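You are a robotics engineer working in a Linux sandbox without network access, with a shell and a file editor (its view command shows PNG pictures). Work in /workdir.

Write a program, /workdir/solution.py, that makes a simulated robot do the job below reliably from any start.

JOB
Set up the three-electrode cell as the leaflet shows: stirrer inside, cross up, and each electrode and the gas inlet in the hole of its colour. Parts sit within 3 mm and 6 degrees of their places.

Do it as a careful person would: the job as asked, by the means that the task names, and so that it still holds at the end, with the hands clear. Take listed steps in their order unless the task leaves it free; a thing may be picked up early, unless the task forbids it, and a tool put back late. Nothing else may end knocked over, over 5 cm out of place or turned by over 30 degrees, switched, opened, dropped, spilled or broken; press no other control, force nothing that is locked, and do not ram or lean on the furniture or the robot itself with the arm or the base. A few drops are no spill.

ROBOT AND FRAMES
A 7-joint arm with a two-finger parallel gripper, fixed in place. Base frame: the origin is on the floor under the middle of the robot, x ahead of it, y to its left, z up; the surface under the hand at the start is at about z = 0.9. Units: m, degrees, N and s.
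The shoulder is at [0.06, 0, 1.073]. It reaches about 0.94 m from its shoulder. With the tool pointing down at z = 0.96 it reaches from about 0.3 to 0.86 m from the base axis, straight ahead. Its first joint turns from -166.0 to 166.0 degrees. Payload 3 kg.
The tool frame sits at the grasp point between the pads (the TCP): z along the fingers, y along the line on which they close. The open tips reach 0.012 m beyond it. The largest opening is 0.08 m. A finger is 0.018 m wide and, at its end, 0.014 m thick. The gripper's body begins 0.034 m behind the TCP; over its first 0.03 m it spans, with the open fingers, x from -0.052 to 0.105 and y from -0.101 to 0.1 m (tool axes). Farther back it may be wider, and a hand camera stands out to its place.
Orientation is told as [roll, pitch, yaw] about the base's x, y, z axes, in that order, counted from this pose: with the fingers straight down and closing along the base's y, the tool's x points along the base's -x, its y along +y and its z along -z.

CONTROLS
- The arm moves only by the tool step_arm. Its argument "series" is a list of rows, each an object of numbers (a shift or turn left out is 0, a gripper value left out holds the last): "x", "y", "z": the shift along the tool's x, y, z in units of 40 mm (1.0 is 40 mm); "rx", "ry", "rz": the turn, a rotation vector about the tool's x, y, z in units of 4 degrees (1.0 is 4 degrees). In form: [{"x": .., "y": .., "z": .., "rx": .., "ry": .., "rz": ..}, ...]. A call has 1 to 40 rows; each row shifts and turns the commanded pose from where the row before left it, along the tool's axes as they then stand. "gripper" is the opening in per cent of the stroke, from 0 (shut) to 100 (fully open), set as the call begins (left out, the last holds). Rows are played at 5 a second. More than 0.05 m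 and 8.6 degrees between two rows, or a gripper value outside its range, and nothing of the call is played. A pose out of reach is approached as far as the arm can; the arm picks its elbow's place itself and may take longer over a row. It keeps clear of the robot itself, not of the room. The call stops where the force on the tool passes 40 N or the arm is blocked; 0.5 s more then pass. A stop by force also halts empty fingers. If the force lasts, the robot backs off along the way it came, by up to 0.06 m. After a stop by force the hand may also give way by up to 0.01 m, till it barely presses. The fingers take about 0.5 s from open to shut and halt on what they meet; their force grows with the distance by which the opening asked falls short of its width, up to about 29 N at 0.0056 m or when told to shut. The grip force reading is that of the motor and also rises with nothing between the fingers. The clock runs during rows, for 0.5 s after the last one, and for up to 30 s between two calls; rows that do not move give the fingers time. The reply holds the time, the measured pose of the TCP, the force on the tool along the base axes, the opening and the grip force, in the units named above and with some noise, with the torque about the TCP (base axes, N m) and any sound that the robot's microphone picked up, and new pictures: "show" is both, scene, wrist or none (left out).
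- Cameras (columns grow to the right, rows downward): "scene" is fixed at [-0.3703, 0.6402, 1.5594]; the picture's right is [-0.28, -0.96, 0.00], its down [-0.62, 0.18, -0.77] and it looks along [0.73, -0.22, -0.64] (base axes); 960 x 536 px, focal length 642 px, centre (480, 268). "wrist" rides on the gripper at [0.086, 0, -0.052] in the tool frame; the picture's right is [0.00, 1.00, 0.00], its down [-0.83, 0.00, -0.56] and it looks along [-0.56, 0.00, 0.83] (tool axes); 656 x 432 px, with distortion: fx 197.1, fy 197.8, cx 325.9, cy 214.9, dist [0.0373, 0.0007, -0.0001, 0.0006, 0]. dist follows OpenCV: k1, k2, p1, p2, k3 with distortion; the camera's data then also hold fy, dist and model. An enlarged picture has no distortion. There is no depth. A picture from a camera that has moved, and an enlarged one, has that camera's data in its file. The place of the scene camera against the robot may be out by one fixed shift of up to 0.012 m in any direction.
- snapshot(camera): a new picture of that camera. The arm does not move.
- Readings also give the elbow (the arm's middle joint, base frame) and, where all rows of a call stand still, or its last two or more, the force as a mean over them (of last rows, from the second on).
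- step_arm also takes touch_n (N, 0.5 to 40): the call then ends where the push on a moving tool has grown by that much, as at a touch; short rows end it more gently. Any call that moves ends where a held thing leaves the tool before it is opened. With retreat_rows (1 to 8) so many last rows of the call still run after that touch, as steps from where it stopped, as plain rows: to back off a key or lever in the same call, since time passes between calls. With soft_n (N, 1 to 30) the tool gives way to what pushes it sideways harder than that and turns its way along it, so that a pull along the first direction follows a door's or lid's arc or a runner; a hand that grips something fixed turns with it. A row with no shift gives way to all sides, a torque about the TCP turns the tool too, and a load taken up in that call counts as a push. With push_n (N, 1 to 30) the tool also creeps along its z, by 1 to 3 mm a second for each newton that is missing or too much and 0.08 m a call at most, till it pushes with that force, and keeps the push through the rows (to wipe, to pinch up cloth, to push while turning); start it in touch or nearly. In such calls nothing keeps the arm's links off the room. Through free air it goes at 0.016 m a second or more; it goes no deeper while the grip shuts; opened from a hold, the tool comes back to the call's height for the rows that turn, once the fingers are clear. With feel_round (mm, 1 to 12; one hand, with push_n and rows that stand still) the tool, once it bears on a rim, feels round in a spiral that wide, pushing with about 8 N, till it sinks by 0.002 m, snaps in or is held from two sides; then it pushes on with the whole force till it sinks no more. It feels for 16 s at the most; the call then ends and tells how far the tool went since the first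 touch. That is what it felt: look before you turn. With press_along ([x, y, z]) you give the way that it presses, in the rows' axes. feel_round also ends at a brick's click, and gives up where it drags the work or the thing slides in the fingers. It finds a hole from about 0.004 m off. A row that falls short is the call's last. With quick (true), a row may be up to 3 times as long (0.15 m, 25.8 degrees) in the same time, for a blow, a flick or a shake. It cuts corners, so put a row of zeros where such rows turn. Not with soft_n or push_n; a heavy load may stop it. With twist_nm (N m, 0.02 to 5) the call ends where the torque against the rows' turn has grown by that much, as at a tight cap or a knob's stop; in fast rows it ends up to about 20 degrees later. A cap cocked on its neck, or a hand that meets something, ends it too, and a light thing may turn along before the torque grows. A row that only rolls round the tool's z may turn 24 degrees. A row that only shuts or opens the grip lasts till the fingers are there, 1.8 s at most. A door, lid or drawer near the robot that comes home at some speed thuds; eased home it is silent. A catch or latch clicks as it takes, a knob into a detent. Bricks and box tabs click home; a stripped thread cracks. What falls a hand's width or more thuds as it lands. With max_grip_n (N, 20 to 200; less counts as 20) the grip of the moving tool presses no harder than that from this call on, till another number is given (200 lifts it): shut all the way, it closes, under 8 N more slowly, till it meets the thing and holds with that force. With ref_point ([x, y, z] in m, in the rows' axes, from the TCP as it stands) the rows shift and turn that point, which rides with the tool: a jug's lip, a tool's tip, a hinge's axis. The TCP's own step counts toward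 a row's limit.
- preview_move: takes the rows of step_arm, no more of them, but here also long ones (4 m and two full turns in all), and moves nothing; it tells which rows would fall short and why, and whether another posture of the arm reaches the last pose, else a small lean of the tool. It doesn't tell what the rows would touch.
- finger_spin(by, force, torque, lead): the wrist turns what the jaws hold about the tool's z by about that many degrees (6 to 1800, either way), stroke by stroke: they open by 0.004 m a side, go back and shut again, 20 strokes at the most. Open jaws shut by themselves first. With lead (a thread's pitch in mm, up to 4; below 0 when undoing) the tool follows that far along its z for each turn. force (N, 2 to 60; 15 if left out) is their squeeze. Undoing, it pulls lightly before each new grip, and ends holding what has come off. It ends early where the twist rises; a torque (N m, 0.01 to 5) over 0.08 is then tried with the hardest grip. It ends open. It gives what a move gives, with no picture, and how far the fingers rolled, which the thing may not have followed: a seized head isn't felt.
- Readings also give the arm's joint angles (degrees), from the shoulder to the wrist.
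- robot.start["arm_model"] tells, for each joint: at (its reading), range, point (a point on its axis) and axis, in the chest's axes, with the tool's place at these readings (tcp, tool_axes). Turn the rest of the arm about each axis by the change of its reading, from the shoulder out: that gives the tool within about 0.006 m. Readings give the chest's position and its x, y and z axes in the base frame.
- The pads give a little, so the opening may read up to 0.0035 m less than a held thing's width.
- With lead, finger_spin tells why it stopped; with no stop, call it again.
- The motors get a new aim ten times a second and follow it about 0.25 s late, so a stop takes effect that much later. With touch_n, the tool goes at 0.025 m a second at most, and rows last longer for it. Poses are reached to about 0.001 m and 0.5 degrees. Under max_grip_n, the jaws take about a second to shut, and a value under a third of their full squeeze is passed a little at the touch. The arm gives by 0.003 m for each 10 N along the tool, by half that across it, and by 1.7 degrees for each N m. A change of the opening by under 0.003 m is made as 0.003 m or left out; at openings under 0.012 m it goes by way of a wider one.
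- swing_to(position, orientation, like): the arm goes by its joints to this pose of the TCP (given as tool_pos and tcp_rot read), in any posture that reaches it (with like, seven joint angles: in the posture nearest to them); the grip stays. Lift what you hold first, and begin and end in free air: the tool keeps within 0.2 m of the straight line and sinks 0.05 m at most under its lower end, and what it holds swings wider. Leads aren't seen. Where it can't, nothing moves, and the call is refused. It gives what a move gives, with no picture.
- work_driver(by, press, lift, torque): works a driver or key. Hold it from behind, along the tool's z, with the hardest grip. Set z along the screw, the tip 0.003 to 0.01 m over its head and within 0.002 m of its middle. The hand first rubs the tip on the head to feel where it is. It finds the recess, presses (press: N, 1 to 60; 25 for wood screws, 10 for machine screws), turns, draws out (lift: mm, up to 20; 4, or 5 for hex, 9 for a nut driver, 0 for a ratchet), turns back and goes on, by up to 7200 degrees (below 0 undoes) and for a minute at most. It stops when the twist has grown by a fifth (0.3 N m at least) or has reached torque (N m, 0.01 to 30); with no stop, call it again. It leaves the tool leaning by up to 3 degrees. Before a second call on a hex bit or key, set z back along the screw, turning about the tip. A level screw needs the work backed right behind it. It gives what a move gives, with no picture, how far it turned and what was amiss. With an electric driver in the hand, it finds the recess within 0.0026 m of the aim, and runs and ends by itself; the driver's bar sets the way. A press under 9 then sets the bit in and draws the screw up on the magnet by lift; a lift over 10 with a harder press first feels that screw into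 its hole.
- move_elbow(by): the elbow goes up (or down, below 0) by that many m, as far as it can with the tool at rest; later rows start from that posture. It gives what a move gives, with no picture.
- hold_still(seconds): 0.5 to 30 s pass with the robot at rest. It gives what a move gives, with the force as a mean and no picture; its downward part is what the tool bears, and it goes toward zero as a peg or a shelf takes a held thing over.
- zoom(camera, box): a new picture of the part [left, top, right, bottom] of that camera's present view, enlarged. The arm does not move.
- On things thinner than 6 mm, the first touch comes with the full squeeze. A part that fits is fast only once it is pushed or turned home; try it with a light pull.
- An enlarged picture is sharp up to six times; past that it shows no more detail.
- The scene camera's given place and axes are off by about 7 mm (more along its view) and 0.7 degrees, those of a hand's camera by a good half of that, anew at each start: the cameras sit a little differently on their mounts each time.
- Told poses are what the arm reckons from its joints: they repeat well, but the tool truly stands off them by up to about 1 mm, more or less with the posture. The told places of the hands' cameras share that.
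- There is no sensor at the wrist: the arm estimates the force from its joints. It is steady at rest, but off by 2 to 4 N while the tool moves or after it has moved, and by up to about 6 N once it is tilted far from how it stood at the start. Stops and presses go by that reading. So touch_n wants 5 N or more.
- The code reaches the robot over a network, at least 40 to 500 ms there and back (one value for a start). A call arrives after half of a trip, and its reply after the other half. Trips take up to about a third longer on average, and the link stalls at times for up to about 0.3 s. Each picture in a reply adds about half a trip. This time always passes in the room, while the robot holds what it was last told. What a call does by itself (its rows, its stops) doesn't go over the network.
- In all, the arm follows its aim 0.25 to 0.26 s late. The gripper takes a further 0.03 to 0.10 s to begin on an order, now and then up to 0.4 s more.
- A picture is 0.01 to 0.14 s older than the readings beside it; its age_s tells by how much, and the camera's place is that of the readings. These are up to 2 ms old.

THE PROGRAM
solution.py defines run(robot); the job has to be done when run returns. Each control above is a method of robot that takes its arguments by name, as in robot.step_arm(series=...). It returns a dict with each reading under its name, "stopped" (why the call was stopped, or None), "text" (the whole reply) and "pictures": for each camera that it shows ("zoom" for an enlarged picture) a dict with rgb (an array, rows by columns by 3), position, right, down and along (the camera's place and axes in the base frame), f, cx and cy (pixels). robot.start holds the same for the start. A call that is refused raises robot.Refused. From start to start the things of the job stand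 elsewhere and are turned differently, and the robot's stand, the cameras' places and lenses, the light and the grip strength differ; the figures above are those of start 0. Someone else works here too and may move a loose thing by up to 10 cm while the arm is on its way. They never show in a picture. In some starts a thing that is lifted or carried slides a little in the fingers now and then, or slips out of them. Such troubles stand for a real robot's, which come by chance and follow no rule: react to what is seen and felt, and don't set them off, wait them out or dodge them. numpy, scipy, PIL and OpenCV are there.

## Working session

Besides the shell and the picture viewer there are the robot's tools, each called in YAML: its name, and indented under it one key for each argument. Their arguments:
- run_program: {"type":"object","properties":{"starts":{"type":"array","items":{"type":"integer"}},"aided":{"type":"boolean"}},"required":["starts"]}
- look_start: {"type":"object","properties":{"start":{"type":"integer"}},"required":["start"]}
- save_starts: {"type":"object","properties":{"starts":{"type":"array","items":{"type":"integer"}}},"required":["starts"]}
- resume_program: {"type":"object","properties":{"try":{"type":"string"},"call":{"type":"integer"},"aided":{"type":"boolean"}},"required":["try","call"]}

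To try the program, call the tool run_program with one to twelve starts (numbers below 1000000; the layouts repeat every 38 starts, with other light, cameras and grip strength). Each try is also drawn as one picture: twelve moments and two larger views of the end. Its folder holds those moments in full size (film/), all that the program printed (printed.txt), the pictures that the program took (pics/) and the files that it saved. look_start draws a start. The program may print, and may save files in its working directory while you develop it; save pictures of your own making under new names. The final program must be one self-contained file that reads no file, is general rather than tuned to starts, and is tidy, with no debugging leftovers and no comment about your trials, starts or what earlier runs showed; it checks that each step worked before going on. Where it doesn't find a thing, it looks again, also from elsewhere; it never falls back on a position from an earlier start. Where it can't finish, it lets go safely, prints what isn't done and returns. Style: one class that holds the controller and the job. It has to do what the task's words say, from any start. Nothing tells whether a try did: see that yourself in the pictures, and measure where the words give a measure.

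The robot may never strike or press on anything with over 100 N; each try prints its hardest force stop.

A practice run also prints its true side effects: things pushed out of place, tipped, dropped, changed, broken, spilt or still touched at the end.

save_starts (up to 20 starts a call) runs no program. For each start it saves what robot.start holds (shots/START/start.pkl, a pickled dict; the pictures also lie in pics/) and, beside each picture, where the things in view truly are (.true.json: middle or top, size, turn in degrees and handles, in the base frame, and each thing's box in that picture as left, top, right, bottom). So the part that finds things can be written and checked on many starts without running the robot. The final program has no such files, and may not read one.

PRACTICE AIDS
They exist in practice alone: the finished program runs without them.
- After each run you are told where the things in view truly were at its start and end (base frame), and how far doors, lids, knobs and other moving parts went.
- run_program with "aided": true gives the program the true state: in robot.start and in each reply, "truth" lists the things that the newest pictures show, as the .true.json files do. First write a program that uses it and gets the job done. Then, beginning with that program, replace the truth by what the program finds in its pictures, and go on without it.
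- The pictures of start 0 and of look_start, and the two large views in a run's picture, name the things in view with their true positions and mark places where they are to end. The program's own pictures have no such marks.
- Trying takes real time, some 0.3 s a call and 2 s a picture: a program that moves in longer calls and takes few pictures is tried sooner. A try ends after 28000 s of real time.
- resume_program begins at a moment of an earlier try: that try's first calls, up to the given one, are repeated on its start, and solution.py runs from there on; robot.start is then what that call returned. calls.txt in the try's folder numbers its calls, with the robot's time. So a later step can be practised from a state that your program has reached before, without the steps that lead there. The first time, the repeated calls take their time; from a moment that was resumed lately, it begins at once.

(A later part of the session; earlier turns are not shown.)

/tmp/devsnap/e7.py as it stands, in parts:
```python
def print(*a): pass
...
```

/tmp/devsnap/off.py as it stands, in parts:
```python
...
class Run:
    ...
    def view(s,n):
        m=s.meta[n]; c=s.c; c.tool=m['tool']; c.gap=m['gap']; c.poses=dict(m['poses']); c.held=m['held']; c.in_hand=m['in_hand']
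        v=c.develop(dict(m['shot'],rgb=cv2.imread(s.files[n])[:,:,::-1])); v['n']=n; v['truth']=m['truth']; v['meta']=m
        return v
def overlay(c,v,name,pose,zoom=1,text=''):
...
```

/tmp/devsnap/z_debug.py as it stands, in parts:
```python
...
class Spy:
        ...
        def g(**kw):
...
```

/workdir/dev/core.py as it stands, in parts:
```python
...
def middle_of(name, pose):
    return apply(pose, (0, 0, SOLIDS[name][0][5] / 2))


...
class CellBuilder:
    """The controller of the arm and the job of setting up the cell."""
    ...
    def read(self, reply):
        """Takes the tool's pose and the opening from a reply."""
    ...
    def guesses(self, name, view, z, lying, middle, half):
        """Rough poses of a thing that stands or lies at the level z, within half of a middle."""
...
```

```bash
cd /workdir; sed -n 92,150p dev/c_see.py; sed -n 1,300p dev/e_job.py
```

```text
        if name == "seated glass":
            return [("light", arc(29, 60, near + 75, near + 285))]
        if name == "stirrer":
            rib = (line((3.5, -1.5, 13), (9, -1.5, 13), 6), line((9, 1.5, 13), (3.5, 1.5, 13), 6))
            found = [("light", apply(frame(yaw=yaw), side)) for yaw in range(0, 360, 90) for side in rib]
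            return found + [("light", arc(11, 8.3, near - 70, near + 70, count=14))]
        if name == "lid":
            return [(colour, arc(8.85, LID_TOP, middle=hole, count=32)) for colour, hole in HOLES.items()]
        colour = name.split()[-1]
        if name == colour:
            return [*sides(colour, 6, 2, 22), (colour, arc(6, 0.5, near - 70, near + 70, count=12)),
                    (colour, arc(6, 23, near + 105, near + 255, count=12))]
        found = []
        for z, sense, face_shows in ((0.1, 1, eye[2] < 0), (23.9, -1, eye[2] > 24)):
            start, way = near + 180 * face_shows, sense * (-1 if face_shows else 1)
            found += [(colour, arc(5.5, z, first, first + 40, count=12)[::way])
                      for first in (start - 63, start + 23)]
        if name.startswith("lying"):
            found += sides(colour, 6, 2, 22) + sides("either", 3, -17, -2)
            found += sides("either", 1.5 if colour == "yellow" else 3, -41, -22)
        return found

    def edges(self, view, name, pose, mount, reach):
        """For points along a thing's outlines: the edge found across each, within reach of it."""
        eye = apply(inv(pose), (view["tool"] @ mount)[:3, 3])
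        width = max(reach * view["lens"][0, 0] / norm(eye), 2.5)
        pitch = max(0.5, width / 16)
        steps = np.arange(-int(width / pitch) - 5, int(width / pitch) + 6) * pitch
        found = []
        for kind, points, *shows in self.outlines(name, eye):
            pixels = self.project(view, apply(pose, points), mount)
            along = np.gradient(pixels, axis=0)
            left = along[:, ::-1] * (1, -1) / (norm(along, axis=1, keepdims=True) + 1e-9)
            grid = np.float32(pixels[:, None] + left[:, None] * steps[:, None])
            strip = cv2.remap(view["rgb"], grid[..., 0], grid[..., 1], cv2.INTER_LINEAR,
                              borderMode=cv2.BORDER_REPLICATE) @ np.array(MIXES[kind])
            strip = gaussian_filter1d(uniform_filter1d(strip, 3, axis=0), 0.8, axis=1)
            if kind == "line":
                strength = (strip[:, :-8] + strip[:, 8:]) / 2 - strip[:, 4:-4]
            else:
                strength = strip[:, 5:-3] - strip[:, 3:-5]
                strength = np.abs(strength) if kind == "either" else strength
            offsets = steps[4:-4]
            best = (strength / (1 + (offsets / width) ** 2))[:, 1:-1].argmax(1) + 1
            before, peak, after = (strength[np.arange(len(best)), best + k] for k in (-1, 0, 1))
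            bend = np.minimum(before - 2 * peak + after, -1e-9)
            offset = offsets[best] + pitch * np.clip((before - after) / bend / 2, -1, 1)
            keep = ((pixels > 2) & (pixels < np.array(view["free"].shape[::-1]) - 3)).all(1)
            keep &= shows[0] if shows else True
            found.append(np.c_[points, left, pixels + left * offset[:, None], offset, peak > 0.004][keep])
        return np.concatenate(found), width

    def share(self, view, name, pose, mount, within=0.32):
        """The share of a thing's outlines that lies on edges of a view."""
        marks, width = self.edges(view, name, pose, mount, 5 * within)
        hits = (np.abs(marks[:, 7]) < max(0.8, width / 5)) & (marks[:, 8] > 0)
        return hits.sum() / max(len(hits), 40)

    def fit(self, name, pose, views, spread, reach=4.0, pivot=None, mount_spread=(0,) * 6):
    # ------------------------------------------------------------------ looking

    def aimed(self, eye, yaw, pitch):
        """The tool's pose that puts the camera at eye."""
        tool = frame(eye, yaw) @ frame(turn=(0, pitch, 0)) @ FINGERS_DOWN
        return tool @ frame(-self.mount[:3, 3])

    def go_to_see(self, point, distance, slant=30.0, rolls=(0, 45, -45, 90, -85, 135, 180)):
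        """Takes the camera to where it sees a point from about this distance and slant."""
        azimuth = bearing(point - SHOULDER)
        for further, flatter in ((0, 0), (40, 0), (40, 12), (100, 12), (130, 25), (200, 25)):
            for roll in rolls:
                yaw, angle = azimuth + roll, np.radians(slant + flatter)
                ray = heading(yaw) * np.sin(angle) - (0, 0, np.cos(angle))
                eye = point - ray * (distance + further)
                tool = self.aimed(eye, yaw, min(0.0, 36 - slant - flatter))
                if (self.in_reach(tool) and self.room(tool, self.gap) > 15
                        and self.distances(line(eye, point - 45 * ray, 30), ("glass",)).min() > 5):
                    return self.travel(tool)
        raise RuntimeError("no place to look from")

    def overlook(self, azimuth, radius, pitch):
        """Takes the camera high over the bench."""
        eye = (SHOULDER + radius * heading(azimuth)) * (1, 1, 0) + (0, 0, self.bench + 430)
        self.travel(self.aimed(eye, azimuth, pitch))

    def find_stand(self):
        """Finds the leaflet and the stand, starting where the scene camera looks; returns the view of them."""
        scene = self.robot.start["pictures"]["scene"]
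        eye, ray = 1000 * np.array(scene["position"]), np.array(scene["along"])
        azimuth = bearing(eye + ray * (self.bench - eye[2]) / ray[2] - SHOULDER)
        self.poses.pop("stand", None)
        for aside in (0, 25, -25, 55, -55, 10):
            self.overlook(azimuth + aside, 400, -10)
            view, middle = self.picture(), SHOULDER + 650 * heading(azimuth + aside)
            if self.find_leaflet(view, middle):
                stand = self.spot("stand", [view], LEVELS["stand"], middle, 400)
                if stand is not None:
                    self.poses["stand"] = stand
                    return view
        raise RuntimeError("the stand and the leaflet were not found")

    def vantages(self, point):
        """Poses of the tool that show a point from all round, each moved as little as reach and room ask."""
        azimuth = bearing(point - SHOULDER)
        changes = itertools.product((0, 30, 60, 90, 130, -30, -60), (0, 30, 60), (0, 12, 24, 36, -12, -24))
        changes = sorted(changes, key=lambda change: np.abs(change).sum())
        for roll, pitch, aside, height in ((-60, 15, 0, 180), (0, 0, 90, 170), (0, 0, -90, 170),
                                           (0, -20, 0, 140), (90, 0, 0, 140), (180, 12, 0, 150)):
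            for back, up, lean in changes:
                pivot = frame(point - back * heading(azimuth), azimuth) @ frame(turn=(0, -lean, 0))
                tool = pivot @ frame(yaw=roll) @ frame(turn=(0, pitch, 0)) @ frame((0, aside, height + up))
                tool = tool @ FINGERS_DOWN
                ray = apply(inv(tool @ self.mount), point)
                if ray[2] > 0.8 * norm(ray) and self.in_reach(tool) and self.room(tool, self.gap) > 15:
                    yield tool
                    break

    def calibrate(self):
        """Works out how the camera really sits on the hand, from views of the stand all round."""
        stand, views = self.poses["stand"], []
        for tool in self.vantages(apply(stand, (0, 0, RING_FLOOR))):
            self.travel(tool)
            views.append(self.picture_of(stand, 85, 0, 40))
        if len(views) < 4:
            raise RuntimeError("there is no room to look at the stand")
        fits, plate = [], frame((0, SOLIDS["stand"][0][3], 0))
        for _ in range(2):
            for quarter in range(0, 360, 90):
                pose, _, mount = self.fit("stand", stand @ plate @ frame(yaw=quarter) @ inv(plate), views,
                                          (8, 8, 0.5, 0, 0, 3), 12, mount_spread=(4, 4, 5, 0.4, 0.4, 0.4))
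                fits.append(([self.share(view, "stand", pose, mount, 1.0) for view in views], pose, mount))
            shares, stand, mount = max(fits, key=lambda fit: sum(fit[0]))
        if min(shares) < 0.5 or np.mean(shares) < 0.78:
            raise RuntimeError("the views of the stand do not agree")
        self.poses["stand"], self.mount, self.bench, self.calibrated = stand, mount, stand[2, 3], True

    def survey(self, needed):
        """Brings all poses up to date; looks from more places till the stand and a part are found."""
        azimuth = bearing(self.poses["stand"][:3, 3] - SHOULDER)
        missing = [name for name in ("stand", *STEPS) if name not in self.done and name != self.held]
        self.overview = []
        for aside, radius, pitch in ((0, 480, 3), (24, 500, 3), (-24, 500, 3), (8, 400, 15)):
            self.overlook(azimuth + aside, radius, pitch)
            views = [self.picture(corner, np.add(corner, 0.4))
                     for corner in itertools.product((0.14, 0.46), (0, 0.28))]
            middle = SHOULDER + 640 * heading(azimuth + aside)
            self.overview += views
            for name in list(missing):
                pose = self.follow(name, views, 12) if name in self.poses else None
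                if pose is None:
                    levels = LEVELS[name] if name in self.handled else LEVELS[name][:1]
                    pose = self.spot(name, views, levels, middle, 440)
                if pose is not None:
                    self.update(name, pose)
                    missing.remove(name)
            self.place_holder()
            self.feet += [pose[:2, 3] for pose in self.poses.values()]
            if "stand" not in missing and needed not in missing:
                return
        self.phantoms = []
        raise RuntimeError(f"the {TITLES['stand' if 'stand' in missing else needed]} was not found")

    def update(self, name, pose):
        """Takes a new pose for a thing; what sits on the stand goes along with it."""
        if name == "stand":
            for part in self.done:
                self.poses[part] = pose @ inv(self.poses[name]) @ self.poses[part]
        self.poses[name] = pose

    def place_holder(self):
        """The holder stands under the row of electrodes that are still in it."""
        slots = {"blue": -60, "green": -20, "yellow": 20, "red": 60}
        known = [(slot, self.poses[name][:3, 3]) for name, slot in slots.items() if name in self.poses
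                 and name not in self.handled]
        if len(known) > 1 or known and "holder" in self.poses:
            (first, start), (_, end) = known[0], known[-1]
            yaw = bearing(end - start if len(known) > 1 else self.poses["holder"][:3, 0])
            self.poses["holder"] = frame((*start[:2], self.bench), yaw) @ frame((-first, 0, 0))

    def close_view(self, name, pose, margin):
        wide, _, radius, _, _, high = SOLIDS[name][0]
        return self.picture_of(pose, 1.3 * wide + radius + margin, -18 * (name == self.held), high)

    def recheck(self, name, spread, margin=6.0):
        """Measures anew a thing that is in view from here."""
        view = self.close_view(name, self.poses[name], margin)
        pose, share, _ = self.fit(name, self.poses[name], [view], spread, 3)
        if share < 0.27:
            raise RuntimeError(f"the {TITLES[name]} is not where it was")
        self.update(name, pose)

    # ------------------------------------------------------------------ choosing grips

    def place_of(self, name):
        """Where a part belongs."""
        if name in HOLES:
            return self.poses["lid"] @ frame((*HOLES[name], LID_TOP))
        height = {"glass": 0, "stirrer": GLASS_FLOOR, "lid": LID_SEAT - RING_FLOOR}[name]
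        return self.poses["stand"] @ frame((0, 0, RING_FLOOR + height))

    def placings(self, name, in_hand, places):
        """Those of the places that the hand can bring a part to, as (merit, place), the best first.

        A grip that is still to be made has to leave more room than one that has been made.
        """
        options, known = [], self.poses.pop(name, None)
        near = ("lid", "holder") if name in HOLES else ("glass",) * (name == "stirrer")
        for place in places:
            tool = place @ inv(in_hand)
            if self.in_reach(tool) and self.in_reach(shifted(tool, (0, 0, GRIPS[name][4] + 22))):
                room = self.room(tool, GRIPS[name][3], near)
                if room > (0.5 if in_hand is self.in_hand else 2.0):
                    options.append((min(room, 15) - abs(self.roll(tool) - 20) / 400, place))
        if known is not None:
            self.poses[name] = known
        return sorted(options, key=lambda option: -option[0])

    def seatings(self, name, in_hand):
        """The placings that bring a part to where it belongs; the stirrer is let go above its place."""
        if 180 - lean_of(in_hand) > SLANTS[name][1]:
            return []
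        place = shifted(self.place_of(name), (0, 0, STIRRER_FALL * (name == "stirrer")))
        yaws = range(0, 360, {"stirrer": 90, "lid": 360}.get(name, 5))
        return self.placings(name, in_hand, [place @ frame(yaw=yaw) for yaw in yaws])

    def floor_under(self, name, pose):
        return max(apply(pose, self.thing_points(name))[:, 2].min(), self.bench)

    def grips(self, name, pose, slant):
        """The grips at a slant to the part's axis that there is room for, as (merit, grip, opening).

        A grip is the tool's pose in the part's frame.
        """
        tips, _, opening, _, entry = GRIPS[name]
        yaws, lying = range(0, 360, 10), is_lying(pose)
        if name == "stirrer":
            tips, opening, yaws = (1.5, 40, yaws) if slant else (tips, opening, range(45, 360, 90))
        if name == "lid":
            yaws = [yaw for yaw in range(0, 360, 5) if 44 < yaw % 180 < 136]
        floor = self.floor_under(name, pose) if lying else self.bench
        asides = (0, 3, -3) if name in HOLES else (0,)
        for pitch, yaw, aside in itertools.product({slant, -slant}, (0, 180) if lying else yaws, asides):
            pads = frame((0, 0, tips + 9 * abs(heading(slant)).sum()), yaw) @ frame(turn=(0, pitch, 0))
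            tool = pose @ pads @ frame((aside, 0, 3)) @ FINGERS_DOWN
            lowest = apply(tool, [(-9, 0, 12), (9, 0, 12)])[:, 2].min()
            tool = shifted(tool, (0, 0, max(floor + 1.5 - lowest, 0)))
            way = [tool @ frame((0, 0, -back)) for back in (0, 25, HOVER)]
            lifted = shifted(tool, (0, 0, entry + 25 if name in HOLES and not lying else 15))
            if tool[2, 2] < -0.5 and all(self.in_reach(stop) for stop in (*way, lifted)):
                near = (name, "holder") if name in HOLES and not lying else (name,)
                room = min(self.room(stop, opening, near) for stop in way)
                if room > 2.5:
                    yield min(room, 20) - abs(self.roll(tool) - 10) / 60 - abs(aside) / 3, inv(pose) @ tool, opening

    def choose_grip(self, name, pose):
        """The best grip and its opening, and whether the part can go to its place in it; or None."""
        fallback, slants = None, [slant for slant in (0, 10, 20, 30, 38, 45, 52) if slant <= SLANTS[name][0]]
        for slant in (45, 40, 50, 35, 55, 70, 90, 110) if is_lying(pose) else slants:
            options, seatings = [], {}
            for merit, grip, opening in self.grips(name, pose, slant):
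                kind = round(grip[2, 0], 1), round(inv(grip)[0, 3]), round(bearing(grip[:3, 1])) * (name == "lid")
                if kind not in seatings:
                    seatings[kind] = self.seatings(name, inv(grip))[:1]
                options.append((bool(seatings[kind]), merit + sum(m for m, _ in seatings[kind]), grip, opening))
            if options:
                direct, _, grip, opening = max(options, key=lambda option: option[:2])
                if direct:
                    return grip, opening, True
                fallback = fallback or (grip, opening, False)
        return fallback

    def choose_touch(self, name, pose, spot, place, gap):
        """How best to set one finger tip down at a spot and take a part along to a place, as a grip; or None."""
        in_glass = name == "stirrer" and self.is_home(name)
        near = (name, "glass", "stand") if in_glass else (name,)
        ends = [shifted(pose, share * (place - pose)[:3, 3]) for share in (0, 0.25, 0.5, 0.75)] + [place]
        nears = [() if is_lying(pose) else near] + [near] * 6
        best, best_room = None, 0.6
        for slant in (0,) if in_glass else (0, 15, 30, 45, 50, 55):
            for pitch, yaw, side, lead in itertools.product({slant, -slant}, range(0, 360, 4), (1, -1), (-4, 0, 4)):
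                tip = np.array([-9 * np.sign(pitch), side * (gap / 2 + 7 + lead), 12])
                grip = inv(pose) @ frame(spot, yaw) @ frame(turn=(0, pitch, 0)) @ FINGERS_DOWN @ frame(-tip)
                way = [end @ grip for end in ends] + [end @ grip @ frame((0, 0, -HOVER)) for end in (pose, place)]
                rooms = (self.room(tool, gap, skip) if self.in_reach(tool) else 0 for tool, skip in zip(way, nears))
                rooms = list(itertools.takewhile(lambda room: room > 1, rooms))
                if len(rooms) == len(way):
                    if in_glass:
                        finger = apply(inv(place) @ pose @ grip, (self.finger + (0, gap / 2, 0)) * (1, side, 1))
                        rooms.append(26.4 - norm(finger[:, :2], axis=1).max())
                    if min(*rooms, 15) - abs(lead) / 10 > best_room:
                        best, best_room = grip, min(*rooms, 15) - abs(lead) / 10
            if best_room > 4:
                break
        return best

    def strokes(self, name, pose):
        """Ways to move a part with a finger tip, as (spot, shift): from its top, or from beside one that rolls."""
        middle, (_, _, radius, _, _, high) = middle_of(name, pose), SOLIDS[name][0]
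        if not is_lying(pose):
            return [(middle + (0, 0, high / 2), length * heading(angle))
                    for length in (45, 80) for angle in range(0, 360, 30) if name in ("stirrer", "lid")]
        floor = self.floor_under(name, pose) + 3.5
        low, top = min(solid[4] for solid in SOLIDS[name]), max(solid[5] for solid in SOLIDS[name])
        spots = apply(pose, [(0, 0, top + 14), (0, 0, low - 14),
                             (0, radius + 16, high / 2), (0, -radius - 16, high / 2)])
        return [(np.array([*spot[:2], floor]), length * heading(bearing(middle - spot) + turn))
                for spot in spots for turn in (0, -35, 35) for length in (55, 95)]

    def choose_stroke(self, name, pose):
        """For a part that can't be gripped where it is: a touch, its opening and a freer place; or None."""
        points, options = apply(pose, self.thing_points(name)), []
        for spot, shift in self.strokes(name, pose):
            first, *later = (self.distances(points + share * shift, (name,)).min() for share in (0, 0.3, 0.6, 1))
            outward = norm((pose[:3, 3] + shift - SHOULDER)[:2])
            if min(later) > min(first, 3) and self.distances(spot[None] + (0, 0, 8), (name,))[0] > 6:
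                merit = min(later[-1], 100) - max(outward - 780, 520 - outward, 0)
                options.append((merit, spot, shifted(pose, shift)))
        for _, spot, place in sorted(options, key=lambda option: -option[0])[:10]:
            touch = self.choose_touch(name, pose, spot, place, 80)
            if touch is not None:
                return touch, 80, place
        return None

    def choose_hold(self, name):
        """How to take hold of a part: a grip and its opening, and the place to draw it to if it is only a touch."""
        grip = self.choose_grip(name, self.poses[name])
        return (*grip[:2], None) if grip else self.choose_stroke(name, self.poses[name])

    def free_spots(self):
        """Bare spots of the bench among the things on it, with room and within easy reach; the best first."""
        hull = cv2.convexHull(np.float32(self.feet))
        spots = np.array([(*(SHOULDER + radius * heading(azimuth))[:2], self.bench)
                          for radius in range(440, 761, 40) for azimuth in range(-160, 160, 4)])
        inside = np.array([cv2.pointPolygonTest(hull, tuple(spot[:2]), True) for spot in spots])
        seen, dark = np.zeros((2, len(spots)), bool)
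        cells = tuple(np.int32((spots[:, 1::-1] + 1000) / 4).T)
        for view in self.overview:
            rgb, shown = self.top_view(view, self.bench, (0, 0), 1000, 4.0)
            seen |= shown[cells]
            dark |= cv2.dilate(np.uint8(shown & (rgb.mean(2) < 0.68)), np.ones((21, 21), np.uint8))[cells] > 0
        merit = (np.minimum(self.distances(spots + (0, 0, 20)), 130) + np.minimum(inside, 0) / 3
                 - norm(spots - self.tool[:3, 3], axis=1) / 15 + 100 * (seen & ~dark))
        return [spots[k] for k in np.argsort(-merit) if inside[k] > -120][:16]

    def resting_places(self):
        """Places to set the held part down, from which it is a grip nearer to its own; the best first."""
        name, spots = self.held, self.free_spots()
        attitudes = [np.eye(4)] * (name not in HOLES)
        if name in HOLES or is_lying(self.picked_from):
            closing = bearing(inv(self.in_hand)[:3, 1])
            attitudes += [frame(turn=(0, 90, 0)) @ frame(yaw=side - closing) for side in (90, -90)]
        for attitude, spot in itertools.product(attitudes, spots):
            attitude = shifted(attitude, (0, 0, -apply(attitude, self.thing_points(name))[:, 2].min()))
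            turns = [frame(spot, yaw) @ attitude for yaw in range(0, 360, 30)]
            for _, place in self.placings(name, self.in_hand, turns)[:4]:
                choice = self.choose_grip(name, place)
                if choice and (choice[2] or is_lying(place) and lean_of(choice[0]) > 124):
                    yield place
```

```bash
cd /workdir; sed -n 300,612p dev/e_job.py
```

```text
    # ------------------------------------------------------------------ the steps

    def hover_over(self, name, aside):
        """Goes to where the fingers point at a part, or aside of there; returns the choice of hold."""
        choice = self.choose_hold(name)
        if choice is None and aside:
            return self.go_to_see(middle_of(name, self.poses[name]), 170)
        if choice is None:
            raise RuntimeError(f"there is no room to grip the {TITLES[name]}")
        hover = self.poses[name] @ choice[0] @ frame((0, 0, -HOVER))
        inward = -heading(bearing(hover[:3, 3] - SHOULDER))
        stops = [shifted(hover @ frame((0, side, -back)), inward * pull)
                 for pull in (0, 50) for back in (20, 60) for side in (75, -75)] * aside
        self.travel(max(filter(self.in_reach, stops), key=lambda tool: min(self.room(tool, 80), 25), default=hover))
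        return choice

    def measure(self, name):
        """Measures a part from two places and ends above it; returns the choice of hold."""
        views, sightings = [], []
        for aside, margin in ((True, 25), (False, 8)):
            choice = self.hover_over(name, aside)
            if aside:
                self.set_gap(80)
            views.append(self.close_view(name, self.poses[name], margin))
            sightings.append(self.follow(name, views[-1:], margin + 10))
            if sightings[-1] is None:
                self.phantoms = self.phantoms[-2:] + [(name, middle_of(name, self.poses.pop(name)))]
                raise RuntimeError(f"the {TITLES[name]} is not where it was")
            self.poses[name] = sightings[-1]
        points = [middle_of(name, sighting) for sighting in sightings]
        rays = [(point - self.eye(view)) / norm(point - self.eye(view)) for point, view in zip(points, views)]
        lengths = np.linalg.lstsq(np.c_[rays[0], -rays[1]], points[1] - points[0], rcond=None)[0]
        pose = shifted(sightings[1], rays[1] * np.clip(lengths[1], -15, 15))
        axis = np.cross(*(np.cross(ray, sighting[:3, 2]) for ray, sighting in zip(rays, sightings)))
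        if name in HOLES and is_lying(pose) and norm(axis) > 0.12:
            rise = np.degrees(np.arcsin(axis[2] / norm(axis))) * np.sign(axis @ pose[:3, 2])
            yaw = bearing(axis * (axis @ pose[:3, 2]))
            pose = frame(middle_of(name, pose), yaw) @ frame(turn=(0, 90 - rise, 0)) @ frame((0, 0, -12))
        if name == "stirrer":
            pose = pose @ frame(yaw=90 * round(turn_of(inv(pose) @ sightings[0])[2] / 90))
        tilt = {"lid": 8, "glass": 0.5, "stirrer": 0.5}.get(name, 4 if is_lying(pose) else 1.5)
        turn = 5 * (name in ("lid", "stirrer") or is_lying(pose))
        pose, share, _ = self.fit(shape_of(name, pose), pose, views, (3, 3, 3, tilt, tilt, turn), 2)
        if share < 0.65 * LEAST_SHARE[name]:
            raise RuntimeError(f"two views of the {TITLES[name]} do not agree")
        self.poses[name] = pose
        return choice

    def draw(self, pose, touch, place):
        """Takes a part from its pose to a place with the tip of one finger."""
        goal = pose @ touch
        self.feel(goal, [-48 * goal[:3, 2], (0, 0, 5), (0, 0, -2)], (4, 4, 1))
        if (self.tool - goal)[2, 3] < 2:
            self.glide([place @ inv(pose) @ self.tool], 1.5, touch_n=15.0)
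        self.glide([shifted(self.tool, (0, 0, 5)), self.tool @ frame((0, 0, -60))], 8)

    def pinch(self, width, opening):
        """Centres the stirrer and holds it softly, so that it will fall straight.

        Its cross is so low that the fingers may close over it, or on the disc below it. The
        opening then tells which way to shift them.
        """
        for tries_left in range(4, -1, -1):
            for gap in (width - 1.4, width + 5, width - 1.4):
                self.set_gap(gap)
            if abs(self.gap - width) < 0.9 or not tries_left:
                return
            rise = np.sign(self.gap - width)
            self.set_gap(opening)
            self.feel(self.tool, [(0, 0, rise)], [4])

    def pick(self, name, grip, opening):
        """Grips a part and lifts it."""
        self.set_gap(opening)
        pose = self.poses[name]
        goal = pose @ grip
        self.glide([goal @ frame((0, 0, 15 - HOVER))], 10)
        self.feel(goal, np.outer((-30, -10, 0), goal[:3, 2]), (5, 5, 4))
        if norm((goal - self.tool)[:3, 3]) > 2.5:
            raise RuntimeError(f"the fingers met something before they were round the {TITLES[name]}")
        width = 21.4 if name == "stirrer" and lean_of(grip) < 175 else GRIPS[name][1]
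        if name == "stirrer":
            self.pinch(width, opening)
            pose = shifted(pose, (0, 0, (self.tool - goal)[2, 3]))
        else:
            self.set_gap(0)
        if abs(self.gap - width) > (0.9 if name == "stirrer" else 2.0):
            raise RuntimeError(f"the fingers did not close on the {TITLES[name]} as they should")
        self.held, self.held_width, self.picked_from = name, self.gap, self.poses.pop(name)
        self.in_hand = inv(self.tool) @ pose
        self.in_hand[1, 3], self.sight_error = 0.0, np.eye(4)
        self.sight_error = self.see_in_hand() @ inv(self.in_hand)
        self.sight_error[1, 3] = 0.0
        if name in HOLES and not is_lying(pose):
            self.slots.setdefault(name, frame(pose[:3, 3]))
            self.glide([shifted(self.tool, (0, 0, GRIPS[name][4] + 25))], 8)
        else:
            self.withdraw(30)

    def see_in_hand(self):
        """The held part's pose in the tool's frame as the camera sees it; it may have sunk and swung."""
        name, pose = self.held, self.tool @ self.sight_error @ self.in_hand
        if name == "stirrer":
            return self.in_hand
        pads = apply(inv(pose) @ self.tool, (0, 0, 3))
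        pivot = frame(apply(pose, (0, 0, pads[2])), bearing(self.tool[:3, 1]) - 90)
        shape, spread = name, (2, 0.3, 3, 0.4, 3, 3 * (name == "lid"))
        if name in HOLES:
            shape, spread = "held " + name, (0, 0.4, 3, 0, 5, 0)
        view = self.close_view(name, pose, 10)
        best, best_share = None, 0.25
        for swung, sunk in itertools.product((0, -15, 15), (0, 4, 8, 12, 16)):
            if best_share < 1:
                guess = pivot @ frame(turn=(0, swung, 0)) @ frame((0, 0, -sunk)) @ inv(pivot) @ pose
                seen, share, _ = self.fit(shape, guess, [view], spread, 3, pivot)
                if share > best_share:
                    best, best_share = seen, share + 0.1
        if best is None:
            raise RuntimeError(f"the {TITLES[name]} is not to be seen in the fingers")
        return inv(self.tool) @ best

    def measure_in_hand(self):
        """Takes account of how the part has moved in the fingers; returns whether it has moved much."""
        seen = inv(self.sight_error) @ self.see_in_hand()
        slid = middle_of(self.held, seen) - middle_of(self.held, self.in_hand)
        swung = norm(turn_of(seen @ inv(self.in_hand))) > 3.0
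        self.in_hand = seen if swung else shifted(self.in_hand, slid if norm(slid[::2]) > 1 else (0, slid[1], 0))
        return swung or norm(slid) > 4

    def lower(self, place, entry, beyond):
        """Lowers the held part to a place and a little beyond, slowly at its entry; returns whether it touched."""
        goal = place @ inv(self.in_hand)
        self.glide([shifted(goal, (0, 0, entry + 16))], 10)
        lead = apply(self.in_hand, (0, 0, -46 * (self.held in HOLES)))
        stages = np.outer((entry + 8, entry + 2, entry - 6, -beyond), (0, 0, 1))
        return self.feel(goal, stages, (4, 4, 1.5, 3), lead)

    def miss(self, place):
        return (self.tool @ self.in_hand - place)[:3, 3]

    def insert(self, place):
        """Lowers the held part into its seat, feeling round if it bears on a rim; returns whether it is in."""
        name, entry = self.held, GRIPS[self.held][4]
        self.lower(place, entry, 0 if name == "stirrer" else 2.5)
        for _ in range(2 * (name in ("glass", "lid"))):
            if self.miss(place)[2] > 2.0 and norm(self.miss(place)[:2]) < 4:
                self.play([{"z": 0.0}] * 3, push_n=9.0, feel_round=2.5, press_along=(-self.tool[2, :3]).tolist())
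                self.feel(shifted(self.tool, (0, 0, -self.miss(place)[2])), [(0, 0, -2.5)], [3])
        if self.miss(place)[2] > 2.5 or norm(self.miss(place)[:2]) > 4:
            self.glide([shifted(self.tool, (0, 0, entry + 22 - self.miss(place)[2]))], 8)
            return False
        return True

    def let_go(self):
        """Opens the fingers and draws them back from the part."""
        name, self.held = self.held, None
        self.poses[name] = self.tool @ self.in_hand
        self.set_gap(self.gap + GRIPS[name][3] - GRIPS[name][1])
        self.glide([self.tool @ frame((0, 0, -60))], 12)

    def bring(self, find_seatings, base=None):
        """Takes the held part into a seat on a base and lets it go there; returns the seat, or None.

        An electrode's tip that misses its hole is tried to either side across the pads, where its
        place is least sure.
        """
        name = self.held
        nudges = [0, 0, 1.5, -1.5, 3, -3] if name in HOLES else [0, 0, 0]
        for _ in range(len(nudges) + 3):
            seatings = find_seatings()
            if not seatings or not nudges:
                break
            place = seatings[0][1]
            self.travel(shifted(place, (0, 0, HOVERS.get(name, 68))) @ inv(self.in_hand))
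            if base and (self.tool @ self.mount)[2, 2] < -0.55:
                on_base = inv(self.poses[base]) @ place
                self.recheck(base, (1.5, 1.5, 0.3, 0.2, 0.2, 1) if base == "lid" else (1.5, 1.5, 0, 0, 0, 1))
                place = self.poses[base] @ on_base
            across = heading(bearing(self.tool[:3, 1]) + 90)
            if not self.measure_in_hand() and self.insert(shifted(place, nudges.pop(0) * across)):
                self.let_go()
                return place
        return None

    def put_down(self):
        """Sets the held part down where it can be gripped anew."""
        name = self.held
        if name in self.slots:
            turns = [self.slots[name] @ frame(yaw=yaw) for yaw in range(0, 360, 10)]
            if self.bring(lambda: self.placings(name, self.in_hand, turns)) is not None:
                return
        for place in itertools.islice(self.resting_places(), 3):
            self.travel(shifted(place, (0, 0, 30)) @ inv(self.in_hand))
            if not self.measure_in_hand() and self.lower(place, 4, 7):
                return self.let_go()
        self.set_down_anyhow()

    def look_at_place(self, name):
        """The pose of a part that is at or near its place, as seen from close by."""
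        self.poses[name] = place = self.place_of(name)
        self.go_to_see(apply(place, (0, 0, SOLIDS[name][0][5])), 170, {"glass": 12, "stirrer": 6}.get(name, 30))
        view = self.close_view(name, place, 18)
        if name == "stirrer":
            pose = self.follow(name, [view], 17)
        else:
            shape = "seated glass" if name == "glass" else name
            pose, share, _ = self.fit(shape, place, [view], (2, 2, 0, 0, 0, 2 * (name == "lid")), 3)
            pose = pose if share > 0.55 and norm((pose - place)[:3, 3]) < 3 else None
        if pose is None:
            del self.poses[name]
            raise RuntimeError(f"the {TITLES[name]} does not sit in its place")
        return pose

    def confirm(self, name):
        """Makes sure that a part sits in its place."""
        pose, place = self.look_at_place(name), self.place_of(name)
        if name == "lid":
            self.poses[name] = pose
        for tries_left in (3, 2, 1, 0) if name == "stirrer" else ():
            pose = pose @ frame(yaw=90 * round(turn_of(inv(pose) @ place)[2] / 90))
            slack = 1.0 if tries_left else 1.5
            if norm((pose - place)[:2, 3]) < 2 * slack and abs(turn_of(inv(pose) @ place)[2]) < 4 * slack:
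                break
            if not tries_left:
                raise RuntimeError("the stirrer is not in the middle of the glass")
            touch = self.choose_touch(name, pose, apply(pose, (0, 0, 13)), place, 56)
            if touch is None:
                raise RuntimeError("there is no room to centre the stirrer")
            self.set_gap(56)
            self.travel(pose @ touch @ frame((0, 0, -60)))
            self.draw(pose, touch, place)
            pose = self.look_at_place(name)
        self.done.append(name)

    def is_home(self, name):
        """Whether a part has been found in its seat, as after a fall."""
        off = (self.poses[name] - self.place_of(name))[:3, 3]
        return name in self.handled and norm(off[:2]) < (20 if name == "stirrer" else 5) and abs(off[2]) < 3

    def install(self, name):
        """Brings a part to its place, or to where it can be gripped better."""
        self.survey(name)
        if not self.held and not self.is_home(name):
            grip, opening, place = self.measure(name)
            self.handled.add(name)
            if place is not None:
                return self.draw(self.poses[name], grip, place)
            self.pick(name, grip, opening)
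        base = "lid" if name in HOLES else "stand"
        if self.held and self.bring(lambda: self.seatings(name, self.in_hand), base) is None:
            return self.put_down()
        self.confirm(name)

    def back_off(self):
        """Takes the hand up and away from whatever it is close to."""
        if self.tool[2, 3] < self.bench + 200:
            if not self.held:
                self.set_gap(min(max(self.gap + 8, 24), 80))
            self.glide([self.tool @ frame((0, 0, -HOVER))], 12)

    def persist(self, step, finished, tries=TRIES):
        """Repeats a step, whatever goes wrong in it, till it is finished or the tries are used up."""
        for _ in range(tries):
            if finished():
                break
            try:
                self.back_off()
                step()
            except (RuntimeError, LookupError, ValueError, self.robot.Refused) as trouble:
                print(f"Trouble: {trouble}.")

    def get_bearings(self):
        """Finds the stand and the leaflet, and calibrates the camera."""
        self.glide([shifted(self.tool, (0, 0, max(1255 - self.tool[2, 3], 0)))], 40)
        view = self.find_stand()
        self.calibrate()
        self.find_leaflet(view, self.poses["leaflet"][:3, 3])

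    def set_down_anyhow(self):
        """Lowers the held part as it hangs onto a bare spot and lets it go."""
        name, spot = self.held, self.free_spots()[0]
        pose = self.tool @ self.in_hand
        foot = np.array([*pose[:2, 3], apply(pose, self.thing_points(name))[:, 2].min()])
        self.travel(shifted(self.tool, spot - foot + (0, 0, 30)))
        self.feel(self.tool, [(0, 0, -45)], [3])
        self.let_go()

    def do_steps(self, names):
        """Installs each part whose base is in place, and ends each step with an empty hand."""
        for name in names:
            if STEPS[name] in ("stand", *self.done):
                self.persist(lambda: self.install(name), lambda: name in self.done)
                self.persist(self.put_down, lambda: not self.held, 1)
                self.persist(self.set_down_anyhow, lambda: not self.held, 2)

    def run(self):
        """Does the whole job, looks at the electrodes once more and takes the hand clear."""
        self.persist(self.get_bearings, lambda: self.calibrated, 5)
        if self.calibrated:
            self.do_steps(STEPS)
            for name in [name for name in HOLES if name in self.done]:
                self.done.remove(name)
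                self.persist(lambda: self.confirm(name), lambda: name in self.done, 1)
                self.do_steps([name])
            azimuth = bearing(self.poses["stand"][:3, 3] - SHOULDER)
            self.persist(lambda: self.overlook(azimuth, 480, 3), lambda: self.tool[2, 3] > self.bench + 330, 3)
        left = [TITLES[name] for name in STEPS if name not in self.done]
        print(f"Not in place: {', '.join(left)}." if left else "The cell is set up.")


def run(robot):
    CellBuilder(robot).run()
```

```bash
cd /workdir; cat dev/z_debug.py dev/off.py dev/ed.py; cat /tmp/s2.py; grep -c . /tmp/mc3.txt; grep FAIL /tmp/mc3.txt
```

```text
# ---- development only
import pickle, time, traceback, builtins
NAMES={'stand':'cell stand','glass':'glass cell','stirrer':'stirrer disc','lid':'cell lid','yellow':'gas inlet','blue':'reference electrode','red':'counter electrode','green':'working electrode','leaflet':'electrode cell leaflet','holder':'electrode holder'}
def true_pose(name,truth):
    t=truth[NAMES[name]]; c=np.array(t['centre'])*1000; z=t['foot_top_z'][0]*1000
    off={'stand':-7,'lid':-14.5,'leaflet':-96.5}.get(name,0)
    return frame((c[0],c[1],z+(46 if name in HOLES else 0)),t['yaw'])@frame((0,off,0))
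def err(name,P,T,digits=1):
    if P is None: return 'None'
    name=name.split()[-1]
    if NAMES[name] not in T: return '?'
    Q=true_pose(name,T); per=90 if name=='stirrer' else 360
    e=(P[:3,3]-Q[:3,3]); a=(bearing(P[:3,0])-bearing(Q[:3,0])+per/2)%per-per/2
    return ' '.join(f'{x:.{digits}f}' for x in e)+(f' a{a:.1f}' if name in('stand','lid','stirrer','leaflet') else '')+(f' lean {lean_of(P):.1f}/{T[NAMES[name]]["tilt"]}' if name!='leaflet' else '')
LOG=[]
def log(*a):
    LOG.append(' '.join(str(x) for x in a))
_seen=[]
def print(*a):
    log('PRINT',*a); t=' '.join(map(str,a))
    if not t.startswith('in hand') and t not in _seen[-2:]: builtins.print(t)
    _seen.append(t)
class Spy:
    def __init__(s,r): s.r=r; s.start=r.start; s.Refused=r.Refused; s.n=0; s.truth={t['name']:t for t in r.start.get('truth',[])}; s.t=0; s.cur=None; s.since={}; s.seen={}; s.last=r.start
    def __getattr__(s,k):
        f=getattr(s.r,k)
        def g(**kw):
            s.n+=1; r=f(**kw); s.last=r; s.t=r.get('t',s.t)
            for t in r.get('truth',[]):
                o=s.truth.get(t['name'])
                if o and t['name']!=NAMES.get(s.cur) and norm(np.subtract(o['centre'],t['centre']))>0.004 and s.seen.get(t['name'],99)>=s.since.get(t['name'],0): print('MOVED',t['name'],f't{s.seen.get(t["name"],0):.0f}-{s.t:.0f} cur',s.cur,(1000*np.subtract(t['centre'],o['centre'])).round(),t['yaw']-o['yaw'],t['tilt'])
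                s.truth[t['name']]=t; s.seen[t['name']]=s.t
            if k=='step_arm':
                extra=[l for l in r['text'].split('\n') if l and not l.startswith(('t:','tool_pos','tcp_rot','force','ft_','grip_w','finger_f','joint','elbow','chest'))]
                log(f'  #{s.n} t{r["t"]:.0f} rows {len(kw["series"])}',{a:b for a,b in kw.items() if a!='series'} or '',np.round(np.array(r['tool_pos'])*1000,1),r['tcp_rot'],'F',r['force'],'w',r['grip_width'],r['finger_force'],' | '.join(extra)[:260])
            return r
        return g
class Debug(CellBuilder):
    views=[]; depth=0; fits=[]
    def develop(s,shot):
        v=super().develop(shot); v['n']=s.robot.n
        s.views.append(dict(n=s.robot.n,shot={k:x for k,x in shot.items() if k!='rgb'},tool=s.tool.copy(),gap=s.gap,truth=dict(s.robot.truth),mount=s.mount.copy(),held=s.held,in_hand=s.in_hand,poses=dict(s.poses),white=s.white,bench=s.bench))
        return v
    def glide(s,corners,pace,**o):
        r=super().glide(corners,pace,**o); e=inv(s.tool)@corners[-1]; LOG[-1]+=f' err {e[:3,3].round(1)} {turn_of(e).round(1)}'; return r
    def fit(s,name,pose,views,*a,**k):
        r=super().fit(name,pose,views,*a,**k)
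        if not s.depth and not (name=="stand" and len(views)>2 and r[1]<0.3):
            log('fit',name,[v['n'] for v in views],f'share {r[1]:.2f} moved',(r[0]-pose)[:3,3].round(1),'ERR',err(name,r[0],s.robot.truth))
            s.fits.append((name,[v['n'] for v in views],r[0],r[2],r[1]))
        return r
    def best_fit(s,name,cands):
        s.depth+=1; r=super().best_fit(name,cands); s.depth-=1; ns=sorted({v['n'] for v,_ in cands})
        log('spot',name,ns,len(cands),'ERR',err(name,r,s.robot.truth))
        if r is not None and len(ns)==1: s.fits.append((name,ns,r,s.mount,0))
        return r
    def see_in_hand(s):
        s.depth+=1
        try: r=super().see_in_hand()
        finally: s.depth-=1
        b=s.sight_error@s.in_hand; nm='held '+s.held if s.held in HOLES else s.held
        if s.held=='stirrer': log('stirrer prior ERR',err(s.held,s.tool@s.in_hand,s.robot.truth)); return r
        s.fits.append((nm,[s.robot.n],s.tool@r,s.mount,0))
        log('see',s.held,s.robot.n,(middle_of(s.held,r)-middle_of(s.held,b)).round(1),turn_of(r@inv(b)).round(1),'prior ERR',err(s.held,s.tool@s.in_hand,s.robot.truth)); return r
    def hover_over(s,name,aside):
        r=super().hover_over(name,aside)
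        if r is None: return r
        t=s.poses[name]@r[0]
        if not aside: log('grip',name,'r',round(norm(t[:2,3]-SHOULDER[:2])),'roll',round(s.roll(t)),'slant',round(180-lean_of(r[0])),r[1],r[2] is None,'room',round(s.room(t,r[1],(name,'holder')),1))
        return r
    def put_down(s):
        print('relay',s.held); return super().put_down()
    def insert(s,place):
        r=super().insert(place)
        if not r: print('not in',s.held)
        return r
    def play(s,rows,**o):
        if 'feel_round' in o: print('feel',s.held)
        return super().play(rows,**o)
    def find_leaflet(s,*a):
        r=super().find_leaflet(*a); log('leaflet',r,err('leaflet',s.poses.get('leaflet'),s.robot.truth)); return r
    def calibrate(s):
        m=s.mount.copy(); super().calibrate(); d=inv(m)@s.mount; log('mount',d[:3,3].round(1),turn_of(d).round(2),'bench',round(s.bench,2))
    def measure_in_hand(s,*a,**k):
        b=s.in_hand.copy(); r=super().measure_in_hand(*a,**k); (print if norm((s.in_hand-b)[:3:2,3])>0 else lambda *a:0)('in hand',s.held,s.in_hand[:3,3].round(1),'change',(s.in_hand-b)[:3,3].round(1),turn_of(s.in_hand@inv(b)).round(1)); return r
    def draw(s,pose,press,place):
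        print('draw',s.robot.cur,(place-pose)[:2,3].round(1),turn_of(inv(place)@pose)[2].round(),'slant',round(180-lean_of(pose@press))); return super().draw(pose,press,place)
    def install(s,name):
        log('=====',name); s.robot.since[NAMES.get(s.robot.cur)]=s.robot.t+.1; s.robot.cur=name; return super().install(name)
def run(robot):
    spy=Spy(robot); c=Debug(spy); t=time.process_time()
    try: c.run()
    except Exception: print(traceback.format_exc()[-700:])
    if c.calibrated: c.picture()
    print('cpu',round(time.process_time()-t),'t',round(spy.t),'calls',spy.n)
    open('log.txt','w').write('\n'.join(LOG)+'\n'); pickle.dump((c.views,c.fits),open('views.pkl','wb'))
import sys,types,time,os; sys.path.insert(0,'/workdir/dev')
import numpy as np, cv2, pickle, glob, json
os.system('cd /workdir/dev; cat a_head.py b_init.py d_move.py c_see.py e_job.py > core.py')
exec(compile(open('/workdir/dev/core.py').read(),'/workdir/dev/core.py','exec'))
_d=open('/workdir/dev/z_debug.py').read(); exec(_d[:_d.index('LOG=[]')])
from mont import mont
_rb=types.SimpleNamespace(start=pickle.load(open('/workdir/shots/0/start.pkl','rb')))
class Run:
    def __init__(s,run):
        s.dir=f'/workdir/runs/{run}'; s.meta,s.fits=pickle.load(open(s.dir+'/views.pkl','rb')); s.meta={m['n']:m for m in s.meta}
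        s.c=CellBuilder(_rb); last=list(s.meta.values())[-1]; s.c.mount=last['mount']; s.c.white=last['white']; s.c.bench=last['bench']; s.cache={}
        s.files=dict(zip(s.meta,sorted(glob.glob(s.dir+'/pics/*_zoom.png'),key=lambda f:int(f.split('/')[-1].split('_')[0]))[-len(s.meta):]))
        s.told=list(s.meta.values())[0]['mount']
    def view(s,n):
        m=s.meta[n]; c=s.c; c.tool=m['tool']; c.gap=m['gap']; c.poses=dict(m['poses']); c.held=m['held']; c.in_hand=m['in_hand']
        v=c.develop(dict(m['shot'],rgb=cv2.imread(s.files[n])[:,:,::-1])); v['n']=n; v['truth']=m['truth']; v['meta']=m
        return v
def overlay(c,v,name,pose,zoom=1,text=''):
    im=np.clip(v['rgb']*190,0,255).astype(np.uint8)[:,:,::-1].copy()
    im=cv2.resize(im,None,fx=zoom,fy=zoom,interpolation=cv2.INTER_CUBIC)
    if pose is not None:
        m,w=c.edges(v,name,pose,c.mount,1.6); uv=c.project(v,apply(pose,m[:,:3]))
        for u,a in zip(uv,m):
            ok=abs(a[7])<max(0.8,w/5) and a[8]
            cv2.circle(im,tuple((((u+.5)*zoom-.5)*16).astype(int).tolist()),20,(0,255,0) if ok else (255,0,255),-1,cv2.LINE_AA,4)
    cv2.putText(im,f"{v.get('n','')} {text}",(4,20),0,0.7,(0,0,255),2)
    return im
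def rep(f,*pairs):
    p=f'/workdir/dev/{f}.py'; s=open(p).read()
    for a,b in zip(pairs[::2],pairs[1::2]):
        assert s.count(a)==1,(s.count(a),a)
        s=s.replace(a,b)
    open(p,'w').write(s)
def swap(f,start,end,new):
    p=f'/workdir/dev/{f}.py'; s=open(p).read(); a=s.index(start); b=s.index(end,a+1) if end else len(s)
    open(p,'w').write(s[:a]+new+s[b:])
exec(open('/workdir/dev/off.py').read())
base=CellBuilder.outlines
def variant(extra):
    def f(name,eye):
        o=base(name,eye); near=bearing(eye)
        if name=='stirrer' and extra>=1: o=o+[("either",arc(10.9,0.4,near-60,near+60,count=12))]
        if name=='stirrer' and extra>=2: o=o+[("dark",arc(9.8,8.3,near-70,near+70,count=14))]
        return o
    return staticmethod(f)
cases=[]
for run in ('035_start30','035_start68','035_start26','035_start64','035_start24'):
    cases+=[(run,(32,34)),(run,(36,38))]
for run in sorted(os.listdir('/workdir/runs')):
    if run[:3] in('031','032'):
        f=[f for f in Run(run).fits if f[0]=='stirrer' and len(f[1])==2]
        if f: cases.append((run,tuple(f[0][1])))
res={}
for run,ns in cases:
    r=Run(run); c=r.c; views=[r.view(n) for n in ns]; T=views[-1]['truth']['stirrer disc']; ctr=np.array(T['centre'])*1000; line_=f'{run} t{T["tilt"]}'
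    for extra in (0,1,2):
        CellBuilder.outlines=variant(extra); S=[]
        for v in views:
            best=(0,None,0)
            for g in c.guesses('stirrer',v,c.bench,False,ctr,25):
                for k,turn in enumerate([(0,0,0)]+[22*heading(a) for a in range(0,360,60)]):
                    g2=frame(apply(g,(0,0,13)),turn=turn)@frame(yaw=bearing(g[:3,0]))@frame((0,0,-13))
                    p,s,_=c.fit('stirrer',g2,[v],(6,6,4,8,8,10),3)
                    if s>best[0]+0.03*(k>0): best=(s,p,k)
            S.append(best)
        if any(b[1] is None for b in S): line_+=' | none'; continue
        pts=[middle_of('stirrer',b[1]) for b in S]; rays=[(p-c.eye(v))/norm(p-c.eye(v)) for p,v in zip(pts,views)]
        L=np.linalg.lstsq(np.c_[rays[0],-rays[1]],pts[1]-pts[0],rcond=None)[0]; p=shifted(S[1][1],rays[1]*L[1])
        p,s,_=c.fit('stirrer',p,views,(3,3,3,8,8,5),2)
        line_+=f' | {S[0][0]:.2f}/{S[0][2]} {S[1][0]:.2f}/{S[1][2]} -> {s:.2f} t{lean_of(p):.0f}'+(f'@{bearing(p[:3,2]):.0f}' if T['tilt'] else '')+f' dz{(middle_of("stirrer",p)-ctr)[2]-(c.bench-900):.1f}'
    print(line_,flush=True)
295
22 0 lid r861 stand r553 FAIL lid: there is no room to grip the lid
1 1 stirrer r913 stand r623 FAIL stirrer: there is no room to grip the stirrer
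1 2 stirrer r913 stand r623 FAIL stirrer: there is no room to grip the stirrer
9 2 stirrer r877 stand r672 FAIL stirrer: there is no room to grip the stirrer
```

```bash
cd /workdir; pkill -f mc2.py; cat dev/x7.py; for r in 30 68 26; do echo == $r; grep -E "spot stirrer|fit stirrer|PRINT" runs/035_start$r/log.txt | head -20; done; ls runs | tr '\n' ' '
```

```text
# pictures of the stirrer from several places
def _run(s):
    s.persist(s.get_bearings, lambda: s.calibrated, 5)
    s.survey("glass")
    T=s.robot.truth[NAMES['stirrer']]; print(T); ctr=np.array(T['centre'])*1000
    az=bearing(s.poses["stand"][:3,3]-SHOULDER)
    for aside,radius,pitch in ((24,500,3),(8,400,15)):
        s.overlook(az+aside,radius,pitch)
        for corner in itertools.product((0.14,0.46),(0,0.28)): s.picture(corner,np.add(corner,0.4))
    for yaw in (0,90):
        s.poses['stirrer']=frame((*ctr[:2],s.bench),yaw/2)
        for aside,margin in ((True,25),(False,8)):
            s.hover_over('stirrer',aside); s.close_view('stirrer',s.poses['stirrer'],margin)
Debug.run=_run
== 30
spot stirrer [18, 19, 20] 33 ERR -0.5 0.7 2.4 a-1.3 lean 0.0/29
PRINT {'name': 'stirrer disc', 'centre': [0.409, 0.745, 0.91], 'size': [0.022, 0.022, 0.013], 'yaw': -45.0, 'tilt': 29, 'foot_top_z': [0.898, 0.922]}
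PRINT cpu 25 t 73 calls 39
== 68
spot stirrer [18, 19, 20] 38 ERR 1.7 0.8 1.7 a-0.3 lean 0.0/29
PRINT {'name': 'stirrer disc', 'centre': [0.409, 0.745, 0.91], 'size': [0.022, 0.022, 0.013], 'yaw': -45.0, 'tilt': 29, 'foot_top_z': [0.898, 0.922]}
PRINT cpu 25 t 81 calls 39
== 26
spot stirrer [17, 18, 19, 20] 56 ERR -4.9 3.6 -5.9 a0.2 lean 0.0/0
PRINT {'name': 'stirrer disc', 'centre': [0.011, 0.665, 0.913], 'size': [0.022, 0.022, 0.013], 'yaw': 124.0, 'tilt': 0, 'foot_top_z': [0.906, 0.919]}
PRINT cpu 21 t 62 calls 39
002_start0 003_start0 004_start0 005_start0 006_start0 007_start0 008_start0 009_start0 009_start1 010_start1 010_start12 010_start13 010_start15 010_start2 010_start3 010_start4 010_start5 010_start6 010_start7 010_start8 010_start9 011_start0 012_start0 012_start1 012_start3 012_start4 012_start5 012_start7 013_start0 013_start2 013_start3 013_start5 013_start6 013_start7 013_start8 013_start9 014_start3 015_start10 015_start12 015_start13 015_start15 015_start2 015_start3 015_start6 015_start9 016_start12 017_start12 018_start10 018_start11 018_start14 018_start3 019_start10 019_start11 019_start14 019_start16 019_start17 019_start3 020_start0 020_start16 021_start0 021_start16 022_start0 022_start16 023_start0 023_start16 024_start0 024_start11 024_start16 024_start17 025_start0 025_start11 025_start16 026_start0 026_start11 026_start16 026_start7 027_start0 027_start16 027_start17 027_start3 028_start1 028_start12 028_start14 028_start18 028_start19 028_start4 029_start1 029_start12 029_start19 030_start1 030_start12 030_start19 031_start38 031_start40 031_start41 031_start43 031_start44 031_start45 031_start46 031_start47 031_start48 031_start49 031_start51 031_start53 032_start39 032_start42 032_start49 032_start50 032_start52 032_start54 032_start55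 032_start56 032_start57 032_start79 032_start81 032_start82 033_start20 033_start21 033_start22 033_start23 033_start24 033_start25 033_start26 033_start27 033_start28 033_start29 033_start30 033_start31 035_start24 035_start26 035_start30 035_start64 035_start68 
```

```bash
cd /workdir; cat > /tmp/s3.py <<'EOF'
exec(open('/workdir/dev/off.py').read())
base=CellBuilder.peaks
def pk(score,middle,half,floor,apart):
    print(f' max{float(np.max(score)):.2f}',end='')
    return base(score,middle,half,floor,apart)
CellBuilder.peaks=staticmethod(pk)
ims=[]
for run in ('035_start30','035_start68','035_start26','035_start64','035_start24'):
    r=Run(run); c=r.c
    for n in (32,34,36,38):
        v=r.view(n); T=v['truth']['stirrer disc']; ctr=np.array(T['centre'])*1000
        print(run,n,end=''); g=c.guesses('stirrer',v,c.bench,False,ctr,25); print('',len(g),[(middle_of('stirrer',x)-ctr)[:2].round().tolist() for x in g[:3]])
        if run[-2:] in('30','26'): 
            im=overlay(c,v,'stirrer',None,1,run); ims.append(cv2.resize(im,(480,316)))
cv2.imwrite('/tmp/m.png',np.vstack([np.hstack(ims[:4]),np.hstack(ims[4:])]))
EOF
python3 /tmp/s3.py
```

```text
035_start30 32 max0.55 2 [[-8.0, -5.0], [1.0, 0.0]]
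035_start30 34 max0.51 2 [[-2.0, 10.0], [-8.0, -4.0]]
035_start30 36 max0.42 0 []
035_start30 38 max0.53 3 [[-2.0, 10.0], [-8.0, -4.0], [5.0, 2.0]]
035_start68 32 max0.55 3 [[-8.0, -5.0], [2.0, 1.0], [8.0, -10.0]]
035_start68 34 max0.52 4 [[5.0, 1.0], [-2.0, 9.0], [-5.0, -7.0]]
035_start68 36 max0.44 0 []
035_start68 38 max0.53 4 [[5.0, 1.0], [-2.0, 9.0], [-9.0, -5.0]]
035_start26 32 max0.75 1 [[5.0, 0.0]]
035_start26 34 max0.72 2 [[2.0, 2.0], [-4.0, 10.0]]
035_start26 36 max0.71 1 [[2.0, 3.0]]
035_start26 38 max0.64 2 [[-1.0, 5.0], [-8.0, 5.0]]
035_start64 32 max0.73 1 [[5.0, 0.0]]
035_start64 34 max0.73 2 [[3.0, 2.0], [-5.0, 8.0]]
035_start64 36 max0.67 1 [[4.0, 4.0]]
035_start64 38 max0.64 2 [[0.0, 4.0], [-6.0, 5.0]]
035_start24 32 max0.59 1 [[-2.0, 3.0]]
035_start24 34 max0.52 1 [[-1.0, -1.0]]
035_start24 36 max0.74 4 [[4.0, 10.0], [-10.0, -3.0], [6.0, -2.0]]
035_start24 38 max0.71 2 [[6.0, 5.0], [-12.0, -2.0]]
```

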